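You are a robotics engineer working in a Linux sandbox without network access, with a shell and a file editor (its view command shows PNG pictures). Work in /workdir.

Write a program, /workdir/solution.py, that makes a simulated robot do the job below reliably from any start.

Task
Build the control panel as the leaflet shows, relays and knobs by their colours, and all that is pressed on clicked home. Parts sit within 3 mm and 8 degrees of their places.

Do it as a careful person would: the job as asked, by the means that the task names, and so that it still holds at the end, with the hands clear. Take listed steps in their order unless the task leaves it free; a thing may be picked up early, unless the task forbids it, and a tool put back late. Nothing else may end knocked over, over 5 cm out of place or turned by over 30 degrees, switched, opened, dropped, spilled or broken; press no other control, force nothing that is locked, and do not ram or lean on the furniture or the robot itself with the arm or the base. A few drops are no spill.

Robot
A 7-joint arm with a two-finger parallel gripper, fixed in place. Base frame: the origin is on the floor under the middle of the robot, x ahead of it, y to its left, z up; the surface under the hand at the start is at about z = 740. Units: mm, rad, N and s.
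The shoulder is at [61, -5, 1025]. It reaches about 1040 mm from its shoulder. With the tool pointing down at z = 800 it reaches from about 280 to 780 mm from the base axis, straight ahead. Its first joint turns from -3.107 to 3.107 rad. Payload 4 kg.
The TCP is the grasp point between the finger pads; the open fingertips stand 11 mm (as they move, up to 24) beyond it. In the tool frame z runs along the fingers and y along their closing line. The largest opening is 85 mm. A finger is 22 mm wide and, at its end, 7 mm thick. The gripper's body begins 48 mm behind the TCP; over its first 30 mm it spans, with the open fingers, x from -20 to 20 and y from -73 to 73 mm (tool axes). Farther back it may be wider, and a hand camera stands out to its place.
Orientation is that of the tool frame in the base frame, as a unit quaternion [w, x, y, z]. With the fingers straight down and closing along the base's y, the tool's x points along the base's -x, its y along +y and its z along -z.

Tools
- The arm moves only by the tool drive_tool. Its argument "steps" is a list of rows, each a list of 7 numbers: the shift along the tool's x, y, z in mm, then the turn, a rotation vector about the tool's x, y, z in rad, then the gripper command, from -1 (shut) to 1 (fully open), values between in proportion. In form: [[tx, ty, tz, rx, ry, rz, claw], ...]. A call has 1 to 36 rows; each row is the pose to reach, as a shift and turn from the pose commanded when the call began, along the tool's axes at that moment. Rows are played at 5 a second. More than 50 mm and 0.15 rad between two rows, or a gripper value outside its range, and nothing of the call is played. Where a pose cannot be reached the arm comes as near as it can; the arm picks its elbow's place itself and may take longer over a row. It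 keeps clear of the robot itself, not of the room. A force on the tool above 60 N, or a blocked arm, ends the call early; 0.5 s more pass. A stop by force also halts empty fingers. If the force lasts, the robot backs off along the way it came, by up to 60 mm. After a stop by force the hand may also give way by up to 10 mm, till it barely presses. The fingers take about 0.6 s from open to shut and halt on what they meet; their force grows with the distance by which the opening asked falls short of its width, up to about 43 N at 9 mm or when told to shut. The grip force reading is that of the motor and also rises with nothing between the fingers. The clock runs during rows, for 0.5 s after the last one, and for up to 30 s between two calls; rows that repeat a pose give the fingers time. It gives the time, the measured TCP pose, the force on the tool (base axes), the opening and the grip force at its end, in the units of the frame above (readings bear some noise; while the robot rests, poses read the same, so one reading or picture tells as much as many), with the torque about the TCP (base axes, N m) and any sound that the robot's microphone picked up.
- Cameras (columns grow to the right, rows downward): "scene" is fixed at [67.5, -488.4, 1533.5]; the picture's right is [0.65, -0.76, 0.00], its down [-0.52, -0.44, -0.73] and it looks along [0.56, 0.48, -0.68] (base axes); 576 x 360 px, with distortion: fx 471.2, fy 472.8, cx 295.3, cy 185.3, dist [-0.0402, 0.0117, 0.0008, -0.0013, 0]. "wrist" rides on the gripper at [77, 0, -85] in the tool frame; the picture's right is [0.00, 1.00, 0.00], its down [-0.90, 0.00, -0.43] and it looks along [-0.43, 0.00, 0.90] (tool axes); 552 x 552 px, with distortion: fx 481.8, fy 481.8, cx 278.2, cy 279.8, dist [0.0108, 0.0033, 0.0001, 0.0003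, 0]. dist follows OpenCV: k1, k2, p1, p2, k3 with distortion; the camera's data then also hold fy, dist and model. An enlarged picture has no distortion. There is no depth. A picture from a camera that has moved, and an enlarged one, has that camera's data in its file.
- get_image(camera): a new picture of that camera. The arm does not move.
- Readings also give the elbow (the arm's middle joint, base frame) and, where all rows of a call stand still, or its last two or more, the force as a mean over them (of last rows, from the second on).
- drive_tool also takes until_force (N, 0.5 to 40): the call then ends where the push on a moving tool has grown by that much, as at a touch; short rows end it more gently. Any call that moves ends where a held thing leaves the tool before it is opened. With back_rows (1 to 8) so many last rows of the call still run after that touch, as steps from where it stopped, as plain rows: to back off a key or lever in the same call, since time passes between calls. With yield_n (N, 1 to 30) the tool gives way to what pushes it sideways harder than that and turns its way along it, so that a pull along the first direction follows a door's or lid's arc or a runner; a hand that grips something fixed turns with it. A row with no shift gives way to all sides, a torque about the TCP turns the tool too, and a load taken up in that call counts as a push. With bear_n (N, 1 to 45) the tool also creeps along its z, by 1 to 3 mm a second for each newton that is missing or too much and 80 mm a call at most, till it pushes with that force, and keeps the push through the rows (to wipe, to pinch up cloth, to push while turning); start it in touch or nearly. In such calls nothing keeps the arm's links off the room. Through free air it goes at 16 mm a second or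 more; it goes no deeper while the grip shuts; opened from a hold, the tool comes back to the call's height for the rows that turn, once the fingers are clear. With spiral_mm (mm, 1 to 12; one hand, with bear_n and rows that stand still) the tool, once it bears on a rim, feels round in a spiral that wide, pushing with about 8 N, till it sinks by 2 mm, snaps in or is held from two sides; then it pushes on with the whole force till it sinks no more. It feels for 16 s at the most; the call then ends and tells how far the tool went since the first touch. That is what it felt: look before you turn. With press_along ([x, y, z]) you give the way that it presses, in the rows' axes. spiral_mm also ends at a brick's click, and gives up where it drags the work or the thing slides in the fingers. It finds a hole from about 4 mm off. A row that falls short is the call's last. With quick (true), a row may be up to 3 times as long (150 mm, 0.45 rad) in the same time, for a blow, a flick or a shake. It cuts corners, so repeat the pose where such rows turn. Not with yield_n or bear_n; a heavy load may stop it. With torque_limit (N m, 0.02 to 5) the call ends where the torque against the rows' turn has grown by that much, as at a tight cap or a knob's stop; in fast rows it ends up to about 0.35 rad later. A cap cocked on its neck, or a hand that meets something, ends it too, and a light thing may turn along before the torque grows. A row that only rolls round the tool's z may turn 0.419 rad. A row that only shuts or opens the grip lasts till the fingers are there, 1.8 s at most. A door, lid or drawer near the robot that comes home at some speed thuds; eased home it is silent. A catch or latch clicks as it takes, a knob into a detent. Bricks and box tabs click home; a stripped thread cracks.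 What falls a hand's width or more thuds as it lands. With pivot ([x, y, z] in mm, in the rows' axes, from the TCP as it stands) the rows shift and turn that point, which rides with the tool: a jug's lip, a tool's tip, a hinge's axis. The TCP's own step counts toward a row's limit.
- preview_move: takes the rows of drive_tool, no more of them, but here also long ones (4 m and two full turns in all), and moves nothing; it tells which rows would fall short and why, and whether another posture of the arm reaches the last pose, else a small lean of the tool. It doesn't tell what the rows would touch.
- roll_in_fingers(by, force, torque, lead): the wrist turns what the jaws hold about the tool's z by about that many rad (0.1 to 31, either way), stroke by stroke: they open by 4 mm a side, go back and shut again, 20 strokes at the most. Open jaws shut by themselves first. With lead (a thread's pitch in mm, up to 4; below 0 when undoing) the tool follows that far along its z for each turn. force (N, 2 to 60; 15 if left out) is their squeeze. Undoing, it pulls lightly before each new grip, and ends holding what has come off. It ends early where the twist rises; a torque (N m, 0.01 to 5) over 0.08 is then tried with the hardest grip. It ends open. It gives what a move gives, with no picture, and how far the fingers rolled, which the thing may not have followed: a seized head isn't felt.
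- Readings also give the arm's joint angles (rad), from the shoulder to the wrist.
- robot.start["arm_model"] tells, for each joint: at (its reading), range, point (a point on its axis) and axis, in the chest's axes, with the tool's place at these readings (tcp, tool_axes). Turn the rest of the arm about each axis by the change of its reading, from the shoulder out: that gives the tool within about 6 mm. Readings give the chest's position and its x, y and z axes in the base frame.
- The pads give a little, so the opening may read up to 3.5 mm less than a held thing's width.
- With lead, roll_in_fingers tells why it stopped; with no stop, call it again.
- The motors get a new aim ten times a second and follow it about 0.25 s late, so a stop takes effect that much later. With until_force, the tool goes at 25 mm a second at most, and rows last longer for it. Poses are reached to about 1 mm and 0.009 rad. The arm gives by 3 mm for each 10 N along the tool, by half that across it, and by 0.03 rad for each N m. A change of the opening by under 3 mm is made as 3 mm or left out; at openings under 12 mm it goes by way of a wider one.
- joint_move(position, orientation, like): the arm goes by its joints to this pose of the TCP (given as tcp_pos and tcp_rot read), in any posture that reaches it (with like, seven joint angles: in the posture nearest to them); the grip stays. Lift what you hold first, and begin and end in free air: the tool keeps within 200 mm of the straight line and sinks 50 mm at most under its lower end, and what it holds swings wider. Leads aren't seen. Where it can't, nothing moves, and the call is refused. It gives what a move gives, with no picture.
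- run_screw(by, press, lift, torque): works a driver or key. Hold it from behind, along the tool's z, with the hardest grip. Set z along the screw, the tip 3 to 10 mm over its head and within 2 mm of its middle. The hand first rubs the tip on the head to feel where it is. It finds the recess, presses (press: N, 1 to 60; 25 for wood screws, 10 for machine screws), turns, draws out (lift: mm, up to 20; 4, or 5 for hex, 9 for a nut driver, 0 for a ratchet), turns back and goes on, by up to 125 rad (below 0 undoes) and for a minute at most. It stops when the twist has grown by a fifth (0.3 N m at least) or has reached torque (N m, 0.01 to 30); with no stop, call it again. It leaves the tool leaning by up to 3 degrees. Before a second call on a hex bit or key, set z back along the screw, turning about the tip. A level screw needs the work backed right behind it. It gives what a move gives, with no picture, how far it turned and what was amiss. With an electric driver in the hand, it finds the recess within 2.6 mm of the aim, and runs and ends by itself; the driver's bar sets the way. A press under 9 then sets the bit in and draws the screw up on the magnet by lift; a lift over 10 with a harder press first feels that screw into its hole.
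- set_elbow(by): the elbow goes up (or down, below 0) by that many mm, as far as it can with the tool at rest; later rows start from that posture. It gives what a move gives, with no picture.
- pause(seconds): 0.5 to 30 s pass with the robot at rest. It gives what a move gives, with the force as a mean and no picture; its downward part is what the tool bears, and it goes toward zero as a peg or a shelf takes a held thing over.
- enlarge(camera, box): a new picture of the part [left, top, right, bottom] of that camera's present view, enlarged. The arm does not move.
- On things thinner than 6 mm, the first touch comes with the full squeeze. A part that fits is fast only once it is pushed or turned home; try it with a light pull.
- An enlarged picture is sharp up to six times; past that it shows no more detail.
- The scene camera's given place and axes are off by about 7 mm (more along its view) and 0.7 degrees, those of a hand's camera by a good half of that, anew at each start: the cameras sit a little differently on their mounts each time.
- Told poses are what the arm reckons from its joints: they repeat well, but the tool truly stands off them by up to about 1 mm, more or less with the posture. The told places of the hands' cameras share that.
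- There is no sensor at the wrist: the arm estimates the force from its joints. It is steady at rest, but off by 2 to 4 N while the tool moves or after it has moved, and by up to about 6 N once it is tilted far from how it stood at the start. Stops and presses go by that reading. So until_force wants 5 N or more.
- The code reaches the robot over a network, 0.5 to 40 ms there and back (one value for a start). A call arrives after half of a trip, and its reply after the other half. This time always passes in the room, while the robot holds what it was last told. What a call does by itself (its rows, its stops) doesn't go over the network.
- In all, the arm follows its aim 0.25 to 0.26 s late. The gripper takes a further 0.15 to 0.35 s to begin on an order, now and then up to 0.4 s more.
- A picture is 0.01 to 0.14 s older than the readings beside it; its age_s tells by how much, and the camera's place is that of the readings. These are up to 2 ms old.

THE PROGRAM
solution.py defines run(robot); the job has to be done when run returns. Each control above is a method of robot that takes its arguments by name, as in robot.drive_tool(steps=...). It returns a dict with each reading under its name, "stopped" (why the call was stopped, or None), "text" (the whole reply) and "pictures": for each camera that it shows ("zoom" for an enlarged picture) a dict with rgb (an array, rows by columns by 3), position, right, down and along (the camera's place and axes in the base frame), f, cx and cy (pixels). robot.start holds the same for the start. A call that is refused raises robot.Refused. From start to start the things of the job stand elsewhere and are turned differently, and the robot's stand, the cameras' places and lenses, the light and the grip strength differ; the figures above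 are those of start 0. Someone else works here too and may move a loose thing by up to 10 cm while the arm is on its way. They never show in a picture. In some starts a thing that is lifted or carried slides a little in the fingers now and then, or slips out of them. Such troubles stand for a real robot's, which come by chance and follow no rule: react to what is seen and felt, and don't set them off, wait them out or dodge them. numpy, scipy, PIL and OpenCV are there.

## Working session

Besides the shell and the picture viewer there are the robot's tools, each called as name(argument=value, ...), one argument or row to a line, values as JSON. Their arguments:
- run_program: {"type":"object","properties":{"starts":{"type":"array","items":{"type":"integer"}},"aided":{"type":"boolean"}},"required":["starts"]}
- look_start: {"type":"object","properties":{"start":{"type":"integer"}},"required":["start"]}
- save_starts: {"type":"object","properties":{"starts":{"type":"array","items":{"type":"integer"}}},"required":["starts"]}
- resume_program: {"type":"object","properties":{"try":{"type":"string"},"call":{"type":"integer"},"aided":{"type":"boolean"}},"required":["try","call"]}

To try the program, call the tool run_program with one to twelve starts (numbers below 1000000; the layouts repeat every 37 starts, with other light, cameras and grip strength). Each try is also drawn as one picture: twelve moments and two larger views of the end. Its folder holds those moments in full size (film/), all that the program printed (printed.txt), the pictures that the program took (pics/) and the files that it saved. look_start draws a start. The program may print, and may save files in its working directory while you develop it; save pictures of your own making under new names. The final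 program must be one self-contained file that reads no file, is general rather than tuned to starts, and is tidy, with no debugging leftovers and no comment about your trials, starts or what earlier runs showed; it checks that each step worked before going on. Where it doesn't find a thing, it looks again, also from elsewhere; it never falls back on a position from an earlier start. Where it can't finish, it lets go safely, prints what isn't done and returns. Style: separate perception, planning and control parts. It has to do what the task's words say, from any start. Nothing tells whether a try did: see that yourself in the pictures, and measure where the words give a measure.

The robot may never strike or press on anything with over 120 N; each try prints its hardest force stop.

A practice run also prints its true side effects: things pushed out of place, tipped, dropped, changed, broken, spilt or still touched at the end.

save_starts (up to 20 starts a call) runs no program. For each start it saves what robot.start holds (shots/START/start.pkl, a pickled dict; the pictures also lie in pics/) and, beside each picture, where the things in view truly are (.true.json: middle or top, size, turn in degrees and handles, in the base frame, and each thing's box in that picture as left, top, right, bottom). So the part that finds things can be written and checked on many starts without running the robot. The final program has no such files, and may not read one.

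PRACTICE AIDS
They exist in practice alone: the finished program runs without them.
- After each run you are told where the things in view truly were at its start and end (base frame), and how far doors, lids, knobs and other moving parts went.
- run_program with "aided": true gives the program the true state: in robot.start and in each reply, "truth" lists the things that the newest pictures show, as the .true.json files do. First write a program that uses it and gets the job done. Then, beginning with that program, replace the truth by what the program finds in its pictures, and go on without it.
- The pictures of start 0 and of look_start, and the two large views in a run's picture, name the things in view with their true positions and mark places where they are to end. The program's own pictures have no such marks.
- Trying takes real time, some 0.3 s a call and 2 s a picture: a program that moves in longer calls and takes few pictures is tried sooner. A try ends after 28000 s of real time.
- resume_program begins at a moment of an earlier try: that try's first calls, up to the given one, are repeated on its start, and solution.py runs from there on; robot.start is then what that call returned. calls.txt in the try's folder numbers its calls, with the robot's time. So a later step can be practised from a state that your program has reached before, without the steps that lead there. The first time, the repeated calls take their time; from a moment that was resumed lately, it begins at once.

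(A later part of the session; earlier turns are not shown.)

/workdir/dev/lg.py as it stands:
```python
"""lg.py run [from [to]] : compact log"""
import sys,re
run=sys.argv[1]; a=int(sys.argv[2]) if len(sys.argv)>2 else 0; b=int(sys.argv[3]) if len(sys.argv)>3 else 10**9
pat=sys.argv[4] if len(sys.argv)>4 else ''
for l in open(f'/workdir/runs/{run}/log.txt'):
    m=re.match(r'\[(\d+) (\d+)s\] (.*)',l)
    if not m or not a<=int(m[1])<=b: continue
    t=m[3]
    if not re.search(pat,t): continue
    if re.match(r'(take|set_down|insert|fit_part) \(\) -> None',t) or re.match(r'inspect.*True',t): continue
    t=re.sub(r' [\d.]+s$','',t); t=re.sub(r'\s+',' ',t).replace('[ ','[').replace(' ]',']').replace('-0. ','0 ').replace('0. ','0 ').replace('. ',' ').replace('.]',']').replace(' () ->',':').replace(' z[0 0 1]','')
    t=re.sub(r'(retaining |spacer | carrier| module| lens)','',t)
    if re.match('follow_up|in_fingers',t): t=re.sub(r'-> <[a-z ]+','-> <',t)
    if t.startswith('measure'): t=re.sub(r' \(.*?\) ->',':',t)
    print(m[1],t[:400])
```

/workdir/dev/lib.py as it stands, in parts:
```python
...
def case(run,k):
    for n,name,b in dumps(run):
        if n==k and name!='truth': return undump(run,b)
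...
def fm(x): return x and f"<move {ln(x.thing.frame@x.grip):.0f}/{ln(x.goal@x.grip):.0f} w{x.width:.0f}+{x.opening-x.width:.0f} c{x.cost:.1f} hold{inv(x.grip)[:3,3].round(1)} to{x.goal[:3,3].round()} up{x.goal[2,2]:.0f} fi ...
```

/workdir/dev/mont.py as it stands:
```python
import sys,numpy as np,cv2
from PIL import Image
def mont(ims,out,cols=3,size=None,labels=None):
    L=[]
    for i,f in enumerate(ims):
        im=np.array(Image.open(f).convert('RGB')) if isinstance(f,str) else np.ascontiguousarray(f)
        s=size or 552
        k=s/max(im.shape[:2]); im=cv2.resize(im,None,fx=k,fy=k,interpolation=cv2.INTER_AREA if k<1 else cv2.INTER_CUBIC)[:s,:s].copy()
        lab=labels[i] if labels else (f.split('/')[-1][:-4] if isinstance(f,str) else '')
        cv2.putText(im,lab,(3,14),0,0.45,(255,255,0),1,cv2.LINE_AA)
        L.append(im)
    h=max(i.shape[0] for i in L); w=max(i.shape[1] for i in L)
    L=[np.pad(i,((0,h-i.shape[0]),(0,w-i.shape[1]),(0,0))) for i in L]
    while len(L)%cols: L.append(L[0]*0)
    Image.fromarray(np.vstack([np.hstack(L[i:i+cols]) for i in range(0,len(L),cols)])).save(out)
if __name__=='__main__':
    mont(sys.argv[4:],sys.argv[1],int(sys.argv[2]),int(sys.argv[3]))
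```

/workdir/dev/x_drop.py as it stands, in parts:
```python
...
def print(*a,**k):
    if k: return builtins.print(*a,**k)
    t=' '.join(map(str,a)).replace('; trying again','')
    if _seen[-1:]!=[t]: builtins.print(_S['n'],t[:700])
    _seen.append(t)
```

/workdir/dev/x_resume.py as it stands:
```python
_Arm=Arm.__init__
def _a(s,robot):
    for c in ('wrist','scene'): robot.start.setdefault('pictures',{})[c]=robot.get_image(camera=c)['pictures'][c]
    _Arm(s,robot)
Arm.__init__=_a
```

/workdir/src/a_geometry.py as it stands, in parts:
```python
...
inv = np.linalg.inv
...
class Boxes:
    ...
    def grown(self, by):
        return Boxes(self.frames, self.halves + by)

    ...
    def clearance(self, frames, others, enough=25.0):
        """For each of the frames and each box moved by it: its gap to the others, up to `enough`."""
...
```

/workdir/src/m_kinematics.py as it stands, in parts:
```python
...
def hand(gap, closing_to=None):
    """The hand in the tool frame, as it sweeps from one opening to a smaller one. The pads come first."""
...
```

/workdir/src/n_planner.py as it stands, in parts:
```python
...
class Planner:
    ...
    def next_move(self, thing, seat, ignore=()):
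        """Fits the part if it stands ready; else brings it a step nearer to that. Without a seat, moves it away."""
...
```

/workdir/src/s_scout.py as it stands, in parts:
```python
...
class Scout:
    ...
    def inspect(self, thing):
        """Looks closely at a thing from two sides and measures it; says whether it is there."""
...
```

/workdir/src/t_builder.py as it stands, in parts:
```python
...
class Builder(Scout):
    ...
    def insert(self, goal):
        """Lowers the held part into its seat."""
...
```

```bash
cd /workdir && cat src/s_scout.py src/t_builder.py
```

```text
# ======================================================================================
# Control: moving about and looking
# ======================================================================================

def leaning_to(azimuth, tilt):
    return np.sin(tilt) * heading(np.float64(azimuth)) + np.cos(tilt) * Z


class Scout:
    """Takes the hand round the bench and keeps what is known of the bench up to date."""

    def __init__(self, robot):
        self.arm, self.scene = Arm(robot), View(robot.start["pictures"]["scene"])
        self.bench = Bench(np.eye(4))
        self.planner = Planner(Kinematics(robot.start), self.bench)
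        self.white = np.full(3, 130.0)
        self.held = self.hold = None    # the thing in the fingers, and its pose in the tool frame

    def shape(self):
        if self.held:
            return hand(self.arm.gap) + self.held.kind.body.moved(self.hold)
        return hand(max(self.arm.gap, self.arm.opening), min(self.arm.gap, self.arm.opening))

    def get_ready(self):
        """Brings the arm into the posture that the planner reckons with: elbow up, wrist in mid range."""
        for out, side, height in ((450, 0, 300), (450, 150, 350), (450, -150, 350), (380, 0, 400)):
            tool = pose(DOWN, (out, side, MAT_HEIGHT + height))
            if self.arm.take_posture(tool, self.planner.kinematics.inverse(tool[None])[0][0]):
                return
        raise Trouble("the arm does not get into its working posture")

    def travel(self, end):
        arm = self.arm
        for _ in range(3):
            legs = self.planner.route(arm.joints, arm.tool, end, self.shape(), self.bench.obstacles(but=[self.held]))
            arm.follow(legs, 28 if self.held else 45)
            if norm(end[:3, 3] - arm.tool[:3, 3]) < 8 and norm(turn_of(end @ inv(arm.tool))) < 0.05:
                return
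        raise Trouble("the arm does not get to its place")

    def view(self, target=None, half=55.0, but=()):
        """A view from where the hand is; the fingers and the fitted parts are known to hide what is behind them."""
        screens = sum((thing.body for thing in self.bench.fitted if thing not in but and thing.kind is not FACEPLATE),
                      hand(self.arm.gap)[:8].moved(self.arm.tool))
        view = BenchView(self.arm.picture(target, half), self.arm.mount, screens.grown(0.5), self.bench, self.white)
        self.white = view.white * 130 / view.white[1]
        return view

    def face(self, target, side=Z, distance=240.0, roll=None, ignore=()):
        joints = self.arm.joints if roll is None else np.append(self.arm.joints[:6], roll)
        self.travel(self.planner.viewpoint(target, side, distance, joints, self.shape(), ignore))

    def suppose_board(self, frame):
        self.bench.board, self.bench.leaflet = frame, SHEET_BODY.moved(frame @ SHEET_STANCE).grown(40)

    def board_from(self, side, distance, roll, radius):
        """Looks at where the board is thought to be; gives the view, the board's pose in it and its edge support."""
        self.face(apply(self.bench.board, 30 * Z), side, distance, roll)
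        view = View(self.arm.picture(), screens=self.shape()[:8].moved(self.arm.tool).grown(4))
        guess = self.bench.board if radius < 25 else green_oblong(view, MAT_HEIGHT + 18)
        if guess is None:
            return view, self.bench.board, 0.0
        return view, *find_marks(BOARD, yawed(guess, (0,) if radius < 25 else (0, -0.06, 0.06)), view, radius, 15)

    def find_board(self):
        """Finds the board, and from several views of it how the camera sits on the hand."""
        places = [green_oblong(self.scene, MAT_HEIGHT + 18)]
        places += [pose(at=(x, y, MAT_HEIGHT)) for x in (500, 620) for y in (0, 200, -200)]
        for place in places:
            if place is None or not 300 < place[0, 3] < 800 or abs(place[1, 3]) > 400:
                continue
            self.suppose_board(place)
            _, frame, support = self.board_from(Z, 330, 0, 30)
            if support < 0.68:
                continue
            self.suppose_board(pose(turn(turn_of(frame)[2] * Z), (*frame[:2, 3], MAT_HEIGHT)))
            looks = [self.board_from(leaning_to(azimuth, tilt), 260, roll, 18) for azimuth, tilt, roll in (
                (0, 0, -2.6), (1.6, 0.5, -1.6), (3.1, 0.5, -0.8), (0, 0.33, 0), (-1.6, 0.5, 0.5), (3.1, 0.4, 1.6), (0, 0, 2.6))]
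            looks = [(view, frame) for view, frame, support in looks if support > 0.7]
            if len(looks) >= 4:
                mount, board, misfit = solve_mount(*zip(*looks))
                if misfit < 3:
                    self.arm.mount = mount
                    return self.suppose_board(board)
        raise Trouble("the board is not to be found")

    def read_leaflet(self):
        """Finds the leaflet; gives the relays and the knobs in the order in which it draws them."""
        guess = self.bench.board @ SHEET_STANCE
        for azimuth, tilt, distance in ((3.1, 0.75, 430), (2.6, 0.7, 400), (3.7, 0.7, 400), (3.1, 0.5, 460)):
            self.face(apply(guess, 45 * Z), leaning_to(azimuth, tilt), distance - 45)
            sheet, support = find_marks(SHEET, yawed(guess, np.arange(-0.4, 0.41, 0.04)), self.view(), 110, 0)
            if support > 0.55:
                self.bench.leaflet = SHEET_BODY.moved(sheet)
                spot = grid(*[np.linspace(-2.5, 2.5, 6)] * 2)
                orders = [read_colours(self.view(apply(sheet, drawn).mean(0)), apply(sheet, np.array(drawn)[:, None] + spot), kinds)
                          for drawn, kinds in ((DRAWN_RELAYS, RELAYS), (DRAWN_KNOBS, KNOBS))]
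                if all(orders):
                    return orders
        raise Trouble("the leaflet cannot be read")

    def survey(self, kinds, side=Z, sought=None):
        """Looks over the whole bench and notes the loose parts of these kinds afresh."""
        bench, shots = self.bench, []
        places = [(-110, y, 40) for y in (-330, -110, 110, 330)] + [(80, y, 40) for y in (330, 110, -110, -330)]
        for place in apply(bench.board, places):
            self.face(place, side, 340)
            shots.append((self.arm.picture(), self.arm.mount, self.shape()[:8].moved(self.arm.tool)))
        ground = bench.ground(apply(bench.board, (22, -20, 0)), (258, 486))
        plate = FACEPLATE in kinds and find_faceplate([BenchView(*shot, bench, self.white) for shot in shots], bench, ground)
        bench.loose = [plate] if plate and plate.score > 0.5 else []
        if bench.loose and not len(bench.plate_rest.frames):
            bench.plate_rest = PLATE_REST.moved(plate.frame)
        views = [BenchView(*shot, bench, self.white) for shot in shots]
        bench.loose += find_parts(kinds, views, bench, ground, sought)

    def inspect(self, thing):
        """Looks closely at a thing from two sides and measures it; says whether it is there."""
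        kind, bench = thing.kind, self.bench
        axis = thing.frame[:3, 2] if abs(thing.frame[2, 2]) < 0.7 else np.cross(Z, thing.at)
        azimuth = np.arctan2(axis[1], axis[0]) + np.pi * (axis @ (self.arm.tool[:3, 3] - thing.at) < 0)
        views, found = [], None
        for turned, tilt in ((0, 0.45), (np.pi, 0.45), (np.pi / 2, 0.5), (-np.pi / 2, 0.5)):
            self.face(thing.at, leaning_to(azimuth + turned, tilt), 300 if kind is FACEPLATE else 240, ignore=[thing])
            views.append(self.view(None if kind is FACEPLATE else thing.at, 60))
            if len(views) < 2:
                continue
            if kind is FACEPLATE:
                found = find_faceplate(views, bench, bench.ground(thing.at, (200, 200)))
            else:
                nearby = find_parts([kind], views, bench, bench.ground(thing.at, (54, 54)), kind)
                place = min(nearby, key=lambda other: norm(other.at - thing.at) - 60 * other.score, default=thing).at
                found = measure(kind, place, views, bench)
            if not found or found.score < 0.45:
                return False
            told_apart = kind.round or not kind.badge or any(badge_vote(kind, found.frame @ flip, view)
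                                                             for view in views for flip in (np.eye(4), FLIP))
            if found.score > 0.78 and told_apart:
                break
        if found.score < 0.62:
            return False
        thing.frame, thing.score = found.frame, found.score
        bench.loose = [other for other in bench.loose if other is thing or not other.overlaps(thing)]
        return True

    def find(self, kind, wanted):
        """A loose part of that kind, freshly measured. `wanted` are the kinds that are still loose."""
        for side in (None, Z, leaning_to(np.pi, 0.4), leaning_to(np.pi / 2, 0.4)):
            if side is not None:
                self.survey(wanted, side, kind)
            known = [thing for thing in self.bench.loose if thing.kind is kind]
            for thing in sorted(known, key=lambda thing: -thing.score - thing.handled - self.bench.on_panel(thing)):
                if self.inspect(thing):
                    return thing
                self.bench.loose.remove(thing)
                if side is None:
                    break
        raise Missing(f"no {kind.name} is to be found")


# ======================================================================================
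# Control: taking and fitting the parts
# ======================================================================================

SEATED = 3.0    # a part that stops within this height of its seat has gone in
EMPTY = 4.0     # shut fingers with a smaller gap hold nothing


class Builder(Scout):
    """Moves the parts."""

    origin = None  # where the held part was taken

    def take(self, move):
        """Grips a thing after a last look at it, and lifts it."""
        arm, thing = self.arm, move.thing
        arm.opening = move.opening
        self.travel(backed(thing.frame @ move.grip))
        seen = follow_up(thing, self.view(thing.at, 200 if thing.kind is FACEPLATE else 40))
        if seen.score < 0.45 or norm(seen.at - thing.at) > 2.5:
            raise Trouble(f"the {thing.kind.name} has moved")
        thing.frame = seen.frame
        tool = thing.frame @ move.grip
        arm.settle(backed(tool))
        if arm.feel_to(backed(tool, 4)) or arm.feel_to(tool, stride=2) > 2:
            raise Trouble(f"the fingers meet something at the {thing.kind.name}")
        arm.set_opening(0)
        if abs(arm.gap - move.width + 0.5) > 2.5:
            thing.handled -= arm.gap < EMPTY
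            raise Trouble(f"the fingers have missed the {thing.kind.name}")
        thing.handled += 1
        self.held, self.hold, self.origin = thing, inv(move.grip), thing.frame
        self.hold[[0, 2], 3] = (inv(arm.tool) @ thing.frame)[[0, 2], 3]
        self.look_in_hand(unit(np.cross(arm.tool[:3, 1], Z)), (0, -2, 2))
        arm.follow([[shifted(arm.tool, 15 * Z)]], 8)

    def look_in_hand(self, way, guesses):
        """Notes how far the held part has slid that way, and how it has turned between the pads."""
        arm, thing = self.arm, self.held
        thing.frame = arm.tool @ self.hold
        seen = in_fingers(thing, arm.tool, self.view(thing.at, 200 if thing.kind is FACEPLATE else 35), way, guesses)
        if seen.score > 0.6:
            thing.frame, self.hold = seen.frame, inv(arm.tool) @ seen.frame

    def carry(self, frame):
        """Brings the held part to a pose."""
        self.travel(frame @ inv(self.hold))
        if self.arm.gap < EMPTY:
            raise Trouble(f"the {self.held.kind.name} has slipped out of the fingers")

    def let_go(self):
        arm = self.arm
        self.held.frame, self.held = arm.tool @ self.hold, None
        arm.set_opening(arm.gap + 8)
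        arm.follow([[backed(arm.tool)]], 15)

    def set_down(self, goal):
        tool = goal @ inv(self.hold)
        self.carry(shifted(goal, 16 * Z))
        if not self.arm.feel_to(shifted(tool, 3 * Z), 6):
            self.arm.feel_to(shifted(tool, -5 * Z), 6, 1)
        self.arm.drive([shifted(self.arm.tool, 0.4 * Z)])
        self.let_go()

    def sight_seat(self, seat):
        """Where a seat is as the camera shows it from the hand's present posture."""
        plates = [thing for thing in self.bench.fitted if thing.kind is FACEPLATE]
        marks, frame = (FACEPLATE.model, plates[0].frame) if plates else (BOARD, self.bench.board)
        view = self.view()
        view.screens += self.held.body.grown(1.5)
        seen = fit(marks, frame, [view], (2, 1.5, 1, 0.7), LEVEL + np.diag([3, 3, 0, 0, 0, 1e4]))
        shift = seen[:3, 3] - frame[:3, 3]
        return shifted(seat, shift) if edge_support(marks, seen, [view]) > 0.5 and norm(shift) < 3 else seat

    def insert(self, goal):
        """Lowers the held part into its seat."""
        arm, kind = self.arm, self.held.kind
        self.carry(shifted(goal, (kind.entry + 15) * Z))
        self.look_in_hand(-Z, (0, 2.5, 5, 7.5, 10))
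        tool = self.sight_seat(goal) @ inv(self.hold)
        for offset in [np.zeros(3), *1.3 * heading(np.array([0, 2, 1, 3]) * np.pi / 2) @ tool[:3, :3].T * [1, 1, 0]]:
            above = shifted(tool, offset + (kind.entry + 4) * Z)
            arm.follow([[shifted(arm.tool, (above[2, 3] - arm.tool[2, 3]) * Z)]], 10)
            arm.settle(above)
            arm.feel_to(shifted(tool, offset - 5 * Z), 8, 2.5)
            if kind.tight:
                arm.press(21)
            for _ in range(4):  # on its way in, a push from the side may stop it early
                if not kind.tight and SEATED <= arm.tool[2, 3] - tool[2, 3] < kind.entry - 4:
                    arm.feel_to(shifted(arm.tool, (tool[2, 3] - 5 - arm.tool[2, 3]) * Z), 10, 2.5)
            if arm.tool[2, 3] - tool[2, 3] < (kind.entry - 1.5 if kind.tight else SEATED):
                return
        raise Trouble(f"the {kind.name} does not go into its seat")

    def press_with_fingertips(self, thing, clicks):
        arm = self.arm
        top = thing.at + thing.kind.half[2] * Z
        tool = backed(pose(arm.tool[:3, :3], top), finger_reach(0))
        arm.follow([[shifted(tool, 10 * Z)]], 15)
        arm.set_opening(0)
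        arm.feel_to(shifted(tool, -5 * Z), 8, 2.5)
        if arm.clicks == clicks:
            arm.press(52, till_click=True)
        arm.follow([[shifted(arm.tool, 25 * Z)]], 15)

    def fit_part(self, goal):
        arm, thing, clicks = self.arm, self.held, self.arm.clicks
        self.insert(goal)
        self.let_go()
        if thing.kind.clicks and arm.clicks == clicks:
            self.press_with_fingertips(thing, clicks)
        thing.frame = goal
        seen = follow_up(thing, self.view(thing.at, 200 if thing.kind is FACEPLATE else 40))
        if arm.clicks == clicks and (thing.kind.clicks or seen.score < 0.45 or norm(seen.at - thing.at) > 2.5):
            raise Trouble(f"the {thing.kind.name} is not home")
        self.bench.loose.remove(thing)
        self.bench.fitted.append(thing)

    def plan(self, thing, seat):
        """The next move for a thing, or else for a neighbour that is in the fingers' way."""
        move = self.planner.next_move(thing, seat)
        if move:
            return move
        others = [other for other in self.bench.loose if other is not thing and other.kind is not FACEPLATE]
        for other in sorted(others, key=lambda other: norm(other.at - thing.at))[:3]:
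            if norm(other.at - thing.at) < 70:
                if not self.inspect(other):
                    self.bench.loose.remove(other)
                    return self.plan(thing, seat)
                move = self.planner.next_move(other, None)
                if move:
                    return move
        raise Trouble(f"the {thing.kind.name} cannot be gripped")

    def recover(self):
        """After trouble: puts back what is still held, and gets the hand clear."""
        arm, thing = self.arm, self.held
        if thing:
            arm.set_opening(0)
            if arm.gap > EMPTY:
                arm.follow([[shifted(arm.tool, 15 * Z)]], 10)
                return self.set_down(self.origin)
            thing.frame, self.held = arm.tool @ self.hold, None
            thing.frame[2, 3] = self.bench.level(thing.at[None])[0] + rest_height(thing.kind, thing.frame)
        if arm.opening == 0 and arm.gap > EMPTY:
            arm.set_opening(arm.gap + 8)
        if self.shape().clearance(arm.tool[None], self.bench.obstacles()).min() < 6:
            arm.follow([[backed(arm.tool)]], 15)

    def install(self, kind, seat, wanted):
        """Brings one part of that kind into its seat, by way of the mat where it has to be turned."""
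        for _ in range(12):
            try:
                self.recover()
                move = self.plan(self.find(kind, wanted), self.bench.board @ seat)
                self.take(move)
                if move.fits:
                    return self.fit_part(move.goal)
                self.set_down(move.goal)
            except Trouble as trouble:
                print(f"{kind.name}: {trouble}; trying again")
        raise Trouble(f"the {kind.name} could not be fitted")

    def withdraw(self):
        """Ends with the hand empty and well above the work."""
        for _ in range(3):
            try:
                self.recover()
                return self.arm.follow([[shifted(self.arm.tool, max(MAT_HEIGHT + 200 - self.arm.tool[2, 3], 0) * Z)]])
            except Trouble as trouble:
                print(f"While drawing back: {trouble}.")


def run(robot):
    builder, todo = Builder(robot), steps(RELAYS, KNOBS)
    try:
        builder.get_ready()
        builder.find_board()
        todo = steps(*builder.read_leaflet())
        builder.survey([kind for kind, _ in todo])
        while todo:
            builder.install(*todo[0], [kind for kind, _ in todo])
            todo.pop(0)
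        print("The control panel is built.")
    except (Trouble, Missing) as trouble:
        print(f"Stopped: {trouble}. Not fitted: {', '.join(kind.name for kind, _ in todo)}.")
    builder.withdraw()
```

```bash
cd /workdir && cat dev/lib.py && echo ------- && cat dev/debug.py && echo ------ && cat dev/res.py && echo ----- && cat dev/x_drop.py && ls runs/027_start21 runs/027_start24 runs/027_start26 runs/029_start26; nproc; free -g
```

```text
import glob,pickle,sys,time
exec(compile(''.join(open(f).read() for f in sorted(glob.glob('/workdir/src/[a-y]_*.py'))),'src','exec'))
from mont import mont
from PIL import Image
np.set_printoptions(precision=2,suppress=True,linewidth=190)
def L(f): return pickle.load(open(f,'rb'))
def draw(view,model,frame,half=None,size=300,im=None):
    c=view.project(frame[:3,3]); h=(half or 30)/view.pixel_size(frame[:3,3]); k=size/(2*h)
    M=np.array([[k,0,size/2-k*c[0]],[0,k,size/2-k*c[1]]]); im=cv2.warpAffine(view.rgb if im is None else im,M,(size,size),flags=cv2.INTER_CUBIC)
    P,_,o=view.edges_of(model,frame)
    for p,oo in zip(view.project(P)@M[:,:2].T+M[:,2],o): cv2.circle(im,tuple(int(round(x*16)) for x in p),10,(0,255,0) if oo else (255,0,255),-1,cv2.LINE_AA,4)
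    return im
def cases(pat='runs/00[89]_start*'):
    for d in sorted(glob.glob(pat)):
        M=twist(np.load(d+'/cal.npy')[:6])
        for i in range(22):
            fs=sorted(glob.glob(f'{d}/part{i}_*.pkl'))
            if fs: yield d[5:],L(fs[0])['thing'],(lambda fs=fs,M=M:[View(L(f),M) for f in fs])
def tcp(p): return pose(Rotation.from_quat(np.roll(p['tcp_rot'],-1)).as_matrix(),p['tcp_pos'])
KINDS={k.name:k for k in SMALL_KINDS}; KINDS['lamp']=KINDS['pilot lamp lens']=LAMP
def bcases(pat='runs/00[89]_start*'):
    for d in sorted(glob.glob(pat)):
        c=np.load(d+'/cal.npy'); M=twist(c[:6]); B=twist(c[6:12]*[1,1,1,0,0,1]); s=d.split('start')[1]
        b=Bench(B); b.leaflet=SHEET_BODY.moved(B@shifted(SHEET_STANCE,(242-12*(s=='5'),-20*(s=='5'),0))); b.loose=[Thing(FACEPLATE,B@pose(at=(60,272,21)))]
        for i in range(22):
            P=[L(f) for f in sorted(glob.glob(f'{d}/part{i}_*.pkl'))]
            if P and P[0]['thing']['name'] in KINDS: yield s,P[0]['thing'],b,(lambda P=P,M=M,b=b:[BenchView(p,M,hand(p['gap'])[:8].moved(tcp(p)),b,np.full(3,130.)) for p in P])
import io,zlib,functools
KINDS['faceplate']=FACEPLATE
def dumps(run):
    f=open(f'/workdir/runs/{run}/dump.pkl','rb')
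    while True:
        try: yield pickle.load(f)
        except EOFError: return
def undump(run,b):
    memo={}; b=zlib.decompress(b) if b[0]==0x78 else b
    class U(pickle.Unpickler):
        def persistent_load(s,p):
            if p[0]=='arr': return np.frombuffer(zlib.decompress(p[1]),np.float32).reshape(p[2]).astype(float).cumsum(0)
            if p[0]=='kind': return KINDS[p[1]]
            if p[0]=='model': return globals()[p[1]] if p[1].isupper() else KINDS[p[1]].model
            if p[0]=='view':
                pic,a,k=p[2]; v=globals()[p[1]](dict(pic,rgb=image(run,pic['file'])),*a,**k); v.screens=p[3]; v.file=pic['file']; return v
            if p[2] not in memo: o=memo[p[2]]=object.__new__(globals()[p[1]]); o.__dict__.update(p[3])
            return memo[p[2]]
    return U(io.BytesIO(b)).load()
def case(run,k):
    for n,name,b in dumps(run):
        if n==k and name!='truth': return undump(run,b)
def fmt(x): return x and f"<{x.kind.name} {x.at.round(1)} z{x.frame[:3,2]} {x.score:.2f}>"

def picfile(run,name):
    n=int(str(name).split('_')[0]); d=f'/workdir/runs/{run}'
    if n==0: return f'{d}/pics/{name}.png'
    calls=[int(l.split()[0]) for l in open(d+'/calls.txt') if 'enlarge' in l or 'get_image' in l]
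    fs=sorted((f for f in glob.glob(d+'/pics/*.png') if '/000_' not in f),key=lambda f:int(f.split('/')[-1].split('_')[0]))
    return fs[calls.index(n)]

@functools.cache
def imgs(run):
    out={}
    for f in glob.glob(f'/workdir/runs/{run}/imgs*.pkl'):
        f=open(f,'rb')
        while True:
            try: k,v=pickle.load(f); out[k]=v
            except EOFError: break
    return out
def image(run,name):
    return cv2.imdecode(imgs(run)[name],1)[...,::-1].copy() if name in imgs(run) else np.array(Image.open(picfile(run,name)).convert('RGB'))
ln = lambda T: np.degrees(np.arccos(-T[2, 2].clip(-1, 1)))
def fm(x): return x and f"<move {ln(x.thing.frame@x.grip):.0f}/{ln(x.goal@x.grip):.0f} w{x.width:.0f}+{x.opening-x.width:.0f} c{x.cost:.1f} hold{inv(x.grip)[:3,3].round(1)} to{x.goal[:3,3].round()} up{x.goal[2,2]:.0f} fits={x.fits}>"
-------


# ---------------- development layer ----------------
import pickle, zlib, copy, time, traceback, functools
np.set_printoptions(precision=1, suppress=True, linewidth=200)
_LOG = open('log.txt', 'w', buffering=1); _S = dict(n=0, clock=0, k=0, truth=None); _DUMP = open('dump.pkl', 'wb')
def _log(*a): print(f"[{_S['n']} {_S['clock']:.0f}s]", *a, file=_LOG)
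def _fmt(x):
    if isinstance(x, Thing): return f"<{x.kind.name} {x.at} z{np.array2string(x.frame[:3,2],precision=2)} {x.score:.2f}>"
    if isinstance(x, Kind): return x.name
    if isinstance(x, Move):
        ln = lambda T: np.degrees(np.arccos(-T[2, 2].clip(-1, 1)))
        return f"<move {ln(x.thing.frame@x.grip):.0f}/{ln(x.goal@x.grip):.0f} w{x.width:.0f}+{x.opening-x.width:.0f} c{x.cost:.1f} hold{inv(x.grip)[:3,3]} to{x.goal[:3,3]} up{x.goal[2,2]:.0f} fits={x.fits}>"
    if isinstance(x, np.ndarray): return f"{x[:3,3]}r{turn_of(x)*57.3}" if x.shape == (4, 4) else str(x) if x.size < 8 else 'arr'
    if isinstance(x, (list, tuple)): return '(' + ' '.join(_fmt(y) for y in x) + ')'
    if isinstance(x, (float, np.floating)): return f"{x:.2f}"
    return str(x) if x is None or isinstance(x, (int, str, bool)) else '.'
class _Pk(pickle.Pickler):
    def persistent_id(s, o):
        if isinstance(o, np.ndarray) and o.size > 3000: return ('arr', zlib.compress(np.diff(o.round(2).astype(np.float32), axis=0, prepend=0).round(2).astype(np.float32).tobytes()), o.shape)
        if isinstance(o, Kind): return ('kind', o.name)
        if isinstance(o, (Marks, Solid)): return ('model', 'BOARD' if o is BOARD else 'SHEET' if o is SHEET else [k.name for k in SMALL_KINDS + [FACEPLATE] if k.model is o][0])
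        if isinstance(o, View): return ('view', type(o).__name__, o._args, o.screens)
        if isinstance(o, (Thing, Bench, Boxes, Move, Planner, Kinematics)): return ('obj', type(o).__name__, id(o), o.__dict__)
def _keep_args(cls):
    init = cls.__init__
    def f(s, pic, *a, **k):
        init(s, pic, *a, **k)
        a = list(a)
        if cls is BenchView:
            b = a[2] = copy.copy(a[2]); b.loose = [copy.copy(t) for t in b.loose]; b.fitted = [copy.copy(t) for t in b.fitted]
        s._args = ({q: v for q, v in pic.items() if q != 'rgb'}, a, k)
    cls.__init__ = f
_keep_args(View); _keep_args(BenchView)
def _trace(owner, name, dump=False, show=None):
    fn = globals()[name] if owner is None else getattr(owner, name)
    def f(*a, **k):
        tag = ''
        if dump: _S['k'] += 1; tag = f"#{_S['k']}"; import io; bio = io.BytesIO(); _Pk(bio).dump((a, k)); pickle.dump((_S['k'], name, zlib.compress(bio.getvalue())), _DUMP); _DUMP.flush()
        pre = _fmt([a[i] for i in show or () if i < len(a)]); t = time.process_time()
        try: r = fn(*a, **k)
        except Exception as e: _log(name + tag, pre, 'RAISES', repr(e)); raise
        _log(name + tag, pre, '->', _fmt(r), f"{time.process_time()-t:.1f}s"); return r
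    if owner is None: globals()[name] = f
    else: setattr(owner, name, f)
for _n in ('find_marks', 'solve_mount', 'read_colours', 'find_parts', 'find_faceplate'): _trace(None, _n, True)
_trace(None, 'measure', True, (0, 1)); _trace(None, 'follow_up', True, (0,)); _trace(None, 'in_fingers', True, (0,))
_trace(Planner, 'next_move', True); _trace(Scout, 'inspect', False, (1,))
for _n, _sh in (('sight_seat', (1,)), ('insert', ()), ('set_down', ()), ('take', ()), ('fit_part', ()), ('install', (1,))): _trace(Builder, _n, False, _sh)
_route = Planner.route
def _r(*a, **k):
    try: return _route(*a, **k)
    except Trouble:
        import io; _S['k'] += 1; bio = io.BytesIO(); _Pk(bio).dump((a, k)); pickle.dump((_S['k'], 'route', bio.getvalue()), _DUMP); _DUMP.flush(); _log(f"route#{_S['k']} FAILS"); raise
Planner.route = _r
class _Robot:
    def __init__(s, r):
        s.r, s.start, s.Refused = r, r.start, r.Refused; s.calls = open('moves.txt', 'w', buffering=1)
        for c, p in r.start['pictures'].items(): p['file'] = f'000_{c}'
    def __getattr__(s, name):
        def f(**k):
            _S['n'] += 1; r = getattr(s.r, name)(**k); _S['clock'] = r.get('clock', _S['clock'])
            for c, p in (r.get('pictures') or {}).items():
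                p['file'] = f"{_S['n']:03d}_{c}"
                with open(f"imgs{_S['n']//300}.pkl", 'ab') as fh: pickle.dump((p['file'], cv2.imencode('.jpg', p['rgb'][..., ::-1], [cv2.IMWRITE_JPEG_QUALITY, 98, cv2.IMWRITE_JPEG_SAMPLING_FACTOR, cv2.IMWRITE_JPEG_SAMPLING_FACTOR_444])[1]), fh)
            if 'tcp_pos' in r:
                extra = ' | '.join(l for l in r['text'].split('\n') if not l.startswith(('stops so', 'chest', 'elbow', 'joint', 'tcp_', 'clock', 'contact_f', 'mean f', 'torque', 'finger_g', 'grip_f')))
                print(_S['n'], f"{r['clock']:.0f}s", name[:5], len(k.get('steps', ())), {q: v for q, v in k.items() if q not in ('steps', 'press_along')} or '', r['tcp_pos'], 'F', r['contact_force'], 'gap', r['finger_gap'], 'q', np.array2string(np.array(r['joint angles']), precision=2), extra[:230], file=s.calls)
            if r.get('truth') and r.get('pictures'): pickle.dump((_S['n'], 'truth', r['truth']), _DUMP)
            return r
        return f
_run = run
def run(robot):
    t = time.process_time()
    try: _run(_Robot(robot))
    except Exception: print(traceback.format_exc()[-700:])
    print('cpu', round(time.process_time() - t)); _DUMP.close()
------
"""res.py RUN : prints override prelude with resumed(robot, done) -> builder, todo"""
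import sys,re
log=open(f'/workdir/runs/{sys.argv[1]}/log.txt').read().split('\n')
i=[k for k,l in enumerate(log) if 'solve_mount' in l][-1]
P=lambda l:[f"pose(turn(np.array({list(map(float,b.split()))})/57.3),{list(map(float,a.split()))})" for a,b in re.findall(r'\[([^\[\]]*)\]r\[(.*?)\]',l)]
m,b=P(log[i]); s=P([l for l in log[i:] if 'find_marks' in l][0])[0]
print(open('/workdir/dev/x_resume.py').read()+f'''
def resumed(robot,done,lift=0):
    b=Builder(robot); b.arm.opening=b.arm.gap; b.arm.mount={m}; b.bench.board={b}; b.bench.leaflet=SHEET_BODY.moved({s})
    R={{k.colour:k for k in RELAYS}}; K={{k.colour:k for k in KNOBS}}
    todo=steps([R[c] for c in ('orange','yellow','blue','white')],[K[c] for c in ('white','teal','purple')])
    b.bench.fitted=[Thing(k,b.bench.board@s) for i,(k,s) in enumerate(todo) if i in done]
    if lift: b.arm.follow([[shifted(b.arm.tool,lift*Z)]])
    return b,[x for i,x in enumerate(todo) if i not in done]
''')
-----
def _run(robot):
    import random
    rnd=random.Random(int(abs(robot.start['tcp_pos'][0]*1000+robot.start['tcp_pos'][1]*7))+SEED)
    b=Builder(robot); b.get_ready(); b.find_board(); todo=steps(*b.read_leaflet()); b.survey([k for k,_ in todo])
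    ins=b.insert; st=dict(drop=False)
    def insert(goal):
        if st['drop']:
            st['drop']=False; arm=b.arm; kind=b.held.kind
            g=goal.copy()
            if kind is FACEPLATE: g[:3,3]=b.held.at+rnd.uniform(0.05,1)*(goal[:3,3]-b.held.at); g[2,3]=goal[2,3]+32
            else: g[:3,3]=apply(b.bench.board,(rnd.uniform(-60,50),rnd.uniform(-105,105),(90 if b.bench.fitted and FACEPLATE in [t.kind for t in b.bench.fitted] else 83)+kind.half[2]))
            b.carry(g); arm.set_opening(arm.gap+4); arm.opening=0
            _log('DROP',kind.name,apply(inv(b.bench.board),g[:3,3]))
            raise Trouble('DROP')
        ins(goal)
    b.insert=insert
    while todo:
        st['drop']=rnd.random()<(PLATE if todo[0][0] is FACEPLATE else OTHER)
        try: b.install(*todo[0],[k for k,_ in todo])
        except (Trouble,Missing) as e:
            print('FAILED',_S['n'],e)
            if todo[0][0] is FACEPLATE: break
        todo.pop(0)
    b.withdraw()
import builtins
_seen=[]
def print(*a,**k):
    if k: return builtins.print(*a,**k)
    t=' '.join(map(str,a)).replace('; trying again','')
    if _seen[-1:]!=[t]: builtins.print(_S['n'],t[:700])
    _seen.append(t)
runs/027_start21:
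calls.txt
dump.pkl
film.png
log.txt
moves.txt
printed.txt
solution.py

runs/027_start24:
calls.txt
dump.pkl
film.png
log.txt
moves.txt
printed.txt
solution.py

runs/027_start26:
calls.txt
film.png
log.txt
moves.txt
printed.txt
solution.py

runs/029_start26:
calls.txt
dump.pkl
film
film.png
imgs0.pkl
log.txt
moves.txt
pics
printed.txt
solution.py
2
               total        used        free      shared  buff/cache   available
Mem:               3           0           3           0           0           3
Swap:              0           0           0
```

```bash
cd /workdir && cat > dev/t_tight.py <<'EOF'
import sys; sys.path.insert(0,'dev'); exec(open('dev/lib.py').read())
for run,ks in (('027_start21',(116,119,162)),('027_start24',(101,104,207,210))):
    for k in ks:
        (pl,thing,seat),_=case(run,k)
        b=pl.bench; loc=inv(b.board)@thing.frame
        print(run,k,thing.kind.name,loc[:3,3].round(1),loc[:3,2],'fitted',len(b.fitted),'score %.2f'%thing.score)
        obs=b.obstacles
        for g in (0,1,2,3):
            b.obstacles=lambda but=(),g=g: obs(but).grown(-g)
            t=time.time(); m=pl.next_move(thing,seat); print('   ',g,fm(m),'%.1fs'%(time.time()-t))
            if m:
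                T=inv(b.board)@thing.frame@m.grip; print('       tool',T[:3,3].round(1),'closing',T[:3,1],'along',T[:3,2], hand(m.opening,m.width).clearance((thing.frame@m.grip)[None],obs([thing]),10).round(1)); break
EOF
python dev/t_tight.py; cat runs/027_start21/printed.txt runs/027_start24/printed.txt runs/027_start26/printed.txt
```

```text
027_start21 116 fuse carrier [19.7 -1.8 25.1] [-0.64  0.76  0.12] fitted 5 score 0.83
    0 None 0.5s
    1 None 0.5s
    2 None 0.4s
    3 <move 0/0 w28+12 c5.7 hold[-1.7 -0.  18.2] to[454. 204. 759.] up0 fits=False> 0.7s
       tool [19.7 -0.1 43.3] closing [ 1. -0.  0.] along [ 0. -0. -1.] [[ 1.8 -1.7  5.7  1.3 10.   9.7 10.   8.9 10.  10.  10.  10. ]]
027_start21 119 fuse carrier [19.8 -1.7 25.7] [-0.64  0.75  0.13] fitted 5 score 0.84
    0 None 0.5s
    1 None 0.5s
    2 None 0.5s
    3 <move 0/7 w17+5 c6.3 hold[-13.4  -0.   22.5] to[454. 204. 758.] up0 fits=False> 0.3s
       tool [11.   8.5 48.2] closing [0.76 0.65 0.  ] along [ 0.  0. -1.] [[-1.8 -1.8  4.3 -0.  10.   7.3 10.  10.  10.  10.  10.  10. ]]
027_start21 162 spacer pillar [-28.5   7.5  25.5] [ 0.01 -1.    0.  ] fitted 6 score 0.91
    0 None 0.5s
    1 <move 15/0 w34+12 c6.4 hold[ 7.   0.  22.5] to[454. 204. 758.] up0 fits=False> 0.7s
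       tool [-29.4   7.5  49. ] closing [ 0.01 -1.    0.  ] along [-0.26 -0.   -0.97] [[ 0.2  0.5  3.2  5.8  5.6  1.9 10.  10.  10.  10.  10.  10. ]]
027_start24 101 fuse carrier [14.7 47.6 28.6] [-0.27 -0.95 -0.17] fitted 4 score 0.88
    0 None 0.9s
    1 <move 15/15 w30+12 c7.1 hold[ 7.8 -0.  19.3] to[423. 314. 760.] up-0 fits=False> 1.0s
       tool [17.3 47.6 49.3] closing [-0.  1. -0.] along [ 0.26  0.   -0.97] [[ 0.3  0.3  3.3  3.3 10.  10.  10.  10.  10.  10.  10.  10. ]]
027_start24 104 fuse carrier [14.5 47.7 28.4] [-0.26 -0.95 -0.17] fitted 4 score 0.89
    0 None 0.9s
    1 <move 15/15 w30+12 c7.4 hold[ 7.8 -0.  19.3] to[423. 314. 760.] up-0 fits=False> 0.9s
       tool [17.  47.7 49. ] closing [-0.  1.  0.] along [ 0.26  0.   -0.97] [[ 0.  0.  3.  3. 10. 10. 10. 10. 10. 10. 10. 10.]]
027_start24 207 spacer pillar [ 9.3 -0.4 25.5] [ 1.   -0.06 -0.  ] fitted 6 score 0.93
    0 None 0.5s
    1 None 0.5s
    2 <move 15/0 w34+12 c6.9 hold[-4.   0.  23.5] to[ 558. -151.  757.] up-0 fits=False> 0.5s
       tool [ 9.4  1.8 49.2] closing [-1.    0.06  0.  ] along [-0.01 -0.26 -0.97] [[-1.2  2.   2.   7.1 -0.4  5.8 10.  10.  10.  10.  10.  10. ]]
027_start24 210 spacer pillar [ 9.3 -0.4 25.5] [-1.    0.05  0.  ] fitted 6 score 0.99
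    0 None 0.5s
    1 None 0.5s
    2 <move 15/0 w34+12 c7.0 hold[-4.   0.  23.5] to[ 558. -151.  757.] up0 fits=False> 0.5s
       tool [ 9.4  1.8 49.2] closing [-1.    0.05  0.  ] along [-0.01 -0.26 -0.97] [[-1.2  2.2  2.   6.9 -0.5  5.8 10.  10.  10.  10.  10.  10. ]]
79 yellow relay: the yellow relay has moved
152 yellow relay: DROP
362 fuse carrier: the fuse carrier cannot be gripped
413 fuse carrier: DROP
418 fuse carrier: the fuse carrier cannot be gripped
446 FAILED 446 the fuse carrier could not be fitted
529 spacer pillar: DROP
538 spacer pillar: the spacer pillar cannot be gripped
648 FAILED 648 the spacer pillar could not be fitted
682 spacer pillar: DROP
837 faceplate: DROP
891 FAILED 891 no faceplate is to be found
892 cpu 140
104 yellow relay: DROP
261 white relay: DROP
368 fuse carrier: DROP
373 fuse carrier: the fuse carrier cannot be gripped
405 FAILED 405 the fuse carrier could not be fitted
409 fuse carrier: the fuse carrier cannot be gripped
453 FAILED 453 the fuse carrier could not be fitted
487 timer module: DROP
599 spacer pillar: DROP
604 spacer pillar: the spacer pillar cannot be gripped
644 FAILED 644 the spacer pillar could not be fitted
648 spacer pillar: the spacer pillar cannot be gripped
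692 FAILED 692 the spacer pillar could not be fitted
696 spacer pillar: the spacer pillar cannot be gripped
740 FAILED 740 the spacer pillar could not be fitted
755 faceplate: DROP
813 FAILED 813 no faceplate is to be found
814 cpu 183
166 yellow relay: DROP
343 white relay: DROP
402 fuse carrier: the fuse carrier has moved
436 fuse carrier: DROP
643 FAILED 643 no fuse carrier is to be found
775 FAILED 775 no timer module is to be found
790 spacer pillar: DROP
868 spacer pillar: stopped in row 3: the force on the tool passed its limit at 80 N (the readings are from after the stop); the commanded pose is now the measured one
1026 FAILED 1026 no spacer pillar is to be found
1188 white knob: DROP
1256 teal knob: DROP
1305 teal knob: the fingers meet something at the teal knob
1371 purple knob: DROP
1428 FAILED 1428 no purple knob is to be found
1442 lamp lens: stopped in row 29: the force on the tool passed its limit at 65 N (the readings are from after the stop); the commanded pose is now the measured one
1522 cpu 446
```

```bash
cd /workdir && cp -r src src_bak_ctx6 && cat dev/ed.py && python - <<'EOF'
import sys; sys.path.insert(0,'dev')
from ed import sub
import inspect; print(inspect.signature(sub))
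EOF
cat dev/x_resume.py; python dev/lg.py 027_start21 830 892 | cut -c1-220; python dev/lg.py 027_start24 750 815 | cut -c1-220
```

```text
def sub(f,a,b):
    f='/workdir/'+f; s=open(f).read(); assert s.count(a)==1,(f,a,s.count(a)); open(f,'w').write(s.replace(a,b))
(f, a, b)
_Arm=Arm.__init__
def _a(s,robot):
    for c in ('wrist','scene'): robot.start.setdefault('pictures',{})[c]=robot.get_image(camera=c)['pictures'][c]
    _Arm(s,robot)
Arm.__init__=_a
834 in_fingers#285 (<faceplate [593 279.5 770.5] 1.00>) -> <[593 279.8 770.5] z[0 0.01 1] 0.99>
837 DROP faceplate [5.3 32.5 95]
837 fit_part () RAISES Trouble('DROP')
843 find_marks#287: ([545.8 35.1 792.2]r[4.4 -2.7 0.5] 0.43)
843 find_faceplate#286: <faceplate [545.2 37.3 797.9] z[-0.01 -0.09 1] 0.38>
843 inspect (<faceplate [540.2 39.1 847.8] 1.00>) -> False
859 find_marks#289: ([545.9 44 763.7]r[1.4 0.2 -0.8] 0.36)
859 find_faceplate#288: <faceplate [545.8 44.4 763.9] z[0.01 -0.02 1] 0.26>
859 find_parts#290: (<cap [363.1 246.6 757.6] z[0 0 -1] 0.97> <cap [397.1 66.6 757.6] z[0 0 -1] 0.97> <purple knob [523.5 -251.6 759.1] 0.93> <teal knob [534.4 -192.6 759.1] 0.92> <lamp [340.9 145.3 757.6] z[-0.2 -0.98 -
875 find_marks#292: ([549.7 43.2 791.3]r[-2.9 -2.1 -1.6] 0.60)
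875 find_faceplate#291: <faceplate [549.2 42.7 793.9] z[-0.02 0.04 1] 0.42>
875 find_parts#293: (<cap [362.4 246.7 757.6] 0.97> <cap [396.4 66 757.6] z[0 0 -1] 0.96> <teal knob [534 -192.8 759.1] 0.93> <purple knob [523.1 -251.9 759.1] 0.93> <white knob [579.3 -268.2 759.1] z[0 0 -1] 0.80> <cap 
891 find_marks#295: ([541.9 -15.8 768.6]r[12 0.4 179] 0.53)
891 find_faceplate#294: <faceplate [542 -14.4 769.9] z[0.14 0 0.99] 0.29>
891 find_parts#296: (<teal knob [533.7 -192.3 759.1] 0.96> <cap [396.6 67.3 757.6] z[0 0 -1] 0.97> <purple knob [522.7 -251.6 759.1] 0.93> <cap [362.3 247 757.6] 0.95> <lamp [338 135.7 747.6] z[-0.22 -0.98 0] 0.89> <whit
891 install (faceplate) RAISES Missing('no faceplate is to be found')
752 in_fingers#314 (<faceplate [593.7 329.7 770.2] 1.00>) -> <[593.8 329.6 770.2] z[0 0.01 1] 0.97>
755 DROP faceplate [2.8 20.7 95]
755 fit_part () RAISES Trouble('DROP')
761 find_marks#316: ([522 103.7 767.5]r[0.3 -0.3 -0.3] 0.36)
761 find_faceplate#315: <faceplate [522.3 103.9 768.5] z[-0.01 -0.02 1] 0.19>
761 inspect (<faceplate [535.3 78.7 848.6] z[0 0.01 1] 1.00>) -> False
777 find_marks#318: ([525.9 79.8 779.2]r[1.1 -1.4 178.7] 0.37)
777 find_faceplate#317: <faceplate [526.1 79.3 780.5] z[0.03 -0.03 1] 0.30>
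777 find_parts#319: (<cap [306.6 54.9 747.4] z[0 0 -1] 0.99> <teal knob [362.6 -140.5 758.9] z[0 0 -1] 0.97> <cap [446.6 394.5 757.4] z[0 0 -1] 0.98> <purple knob [457.1 -182.8 758.9] 0.95> <cap [506 293.5 757.4] z[0 0 -
793 find_marks#321: ([551.6 78.9 778.4]r[4.1 -0.7 -3.4] 0.57)
793 find_faceplate#320: <faceplate [547.6 77.4 796.5] z[0.09 -0.14 0.99] 0.51>
793 find_parts#322: (<purple knob [456.6 -182.6 758.9] z[0 0 -1] 0.97> <cap [306.4 55.1 747.4] z[0 0 -1] 0.98> <cap [445.3 393.7 757.4] z[0 0 -1] 0.98> <cap [505.7 293.2 757.4] z[0 0 -1] 0.98> <cap [442.2 107.6 757.4] z[
797 find_marks#324: ([526 71.1 770.3]r[0.1 -6.8 -179.5] 0.42)
797 find_faceplate#323: <faceplate [525.7 71.1 768.6] z[0 0.09 1] 0.23>
797 inspect (<faceplate [547.6 77.4 796.5] z[0.09 -0.14 0.99] 0.51>) -> False
813 find_marks#326: ([534.5 44.8 767.1]r[-1.2 -0.4 -1.2] 0.33)
813 find_faceplate#325: <faceplate [534.3 44.3 765.1] z[-0.01 0.04 1] 0.08>
813 find_parts#327: (<cap [505.3 293.3 757.4] z[0 0 -1] 0.98> <cap [445.8 394.9 757.4] z[0 0 -1] 0.98> <cap [306.1 55.3 747.4] z[0 0 -1] 0.97> <purple knob [457.5 -181.8 758.9] z[0 0 -1] 0.95> <teal knob [362.4 -138.2 75
813 install (faceplate) RAISES Missing('no faceplate is to be found')
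```

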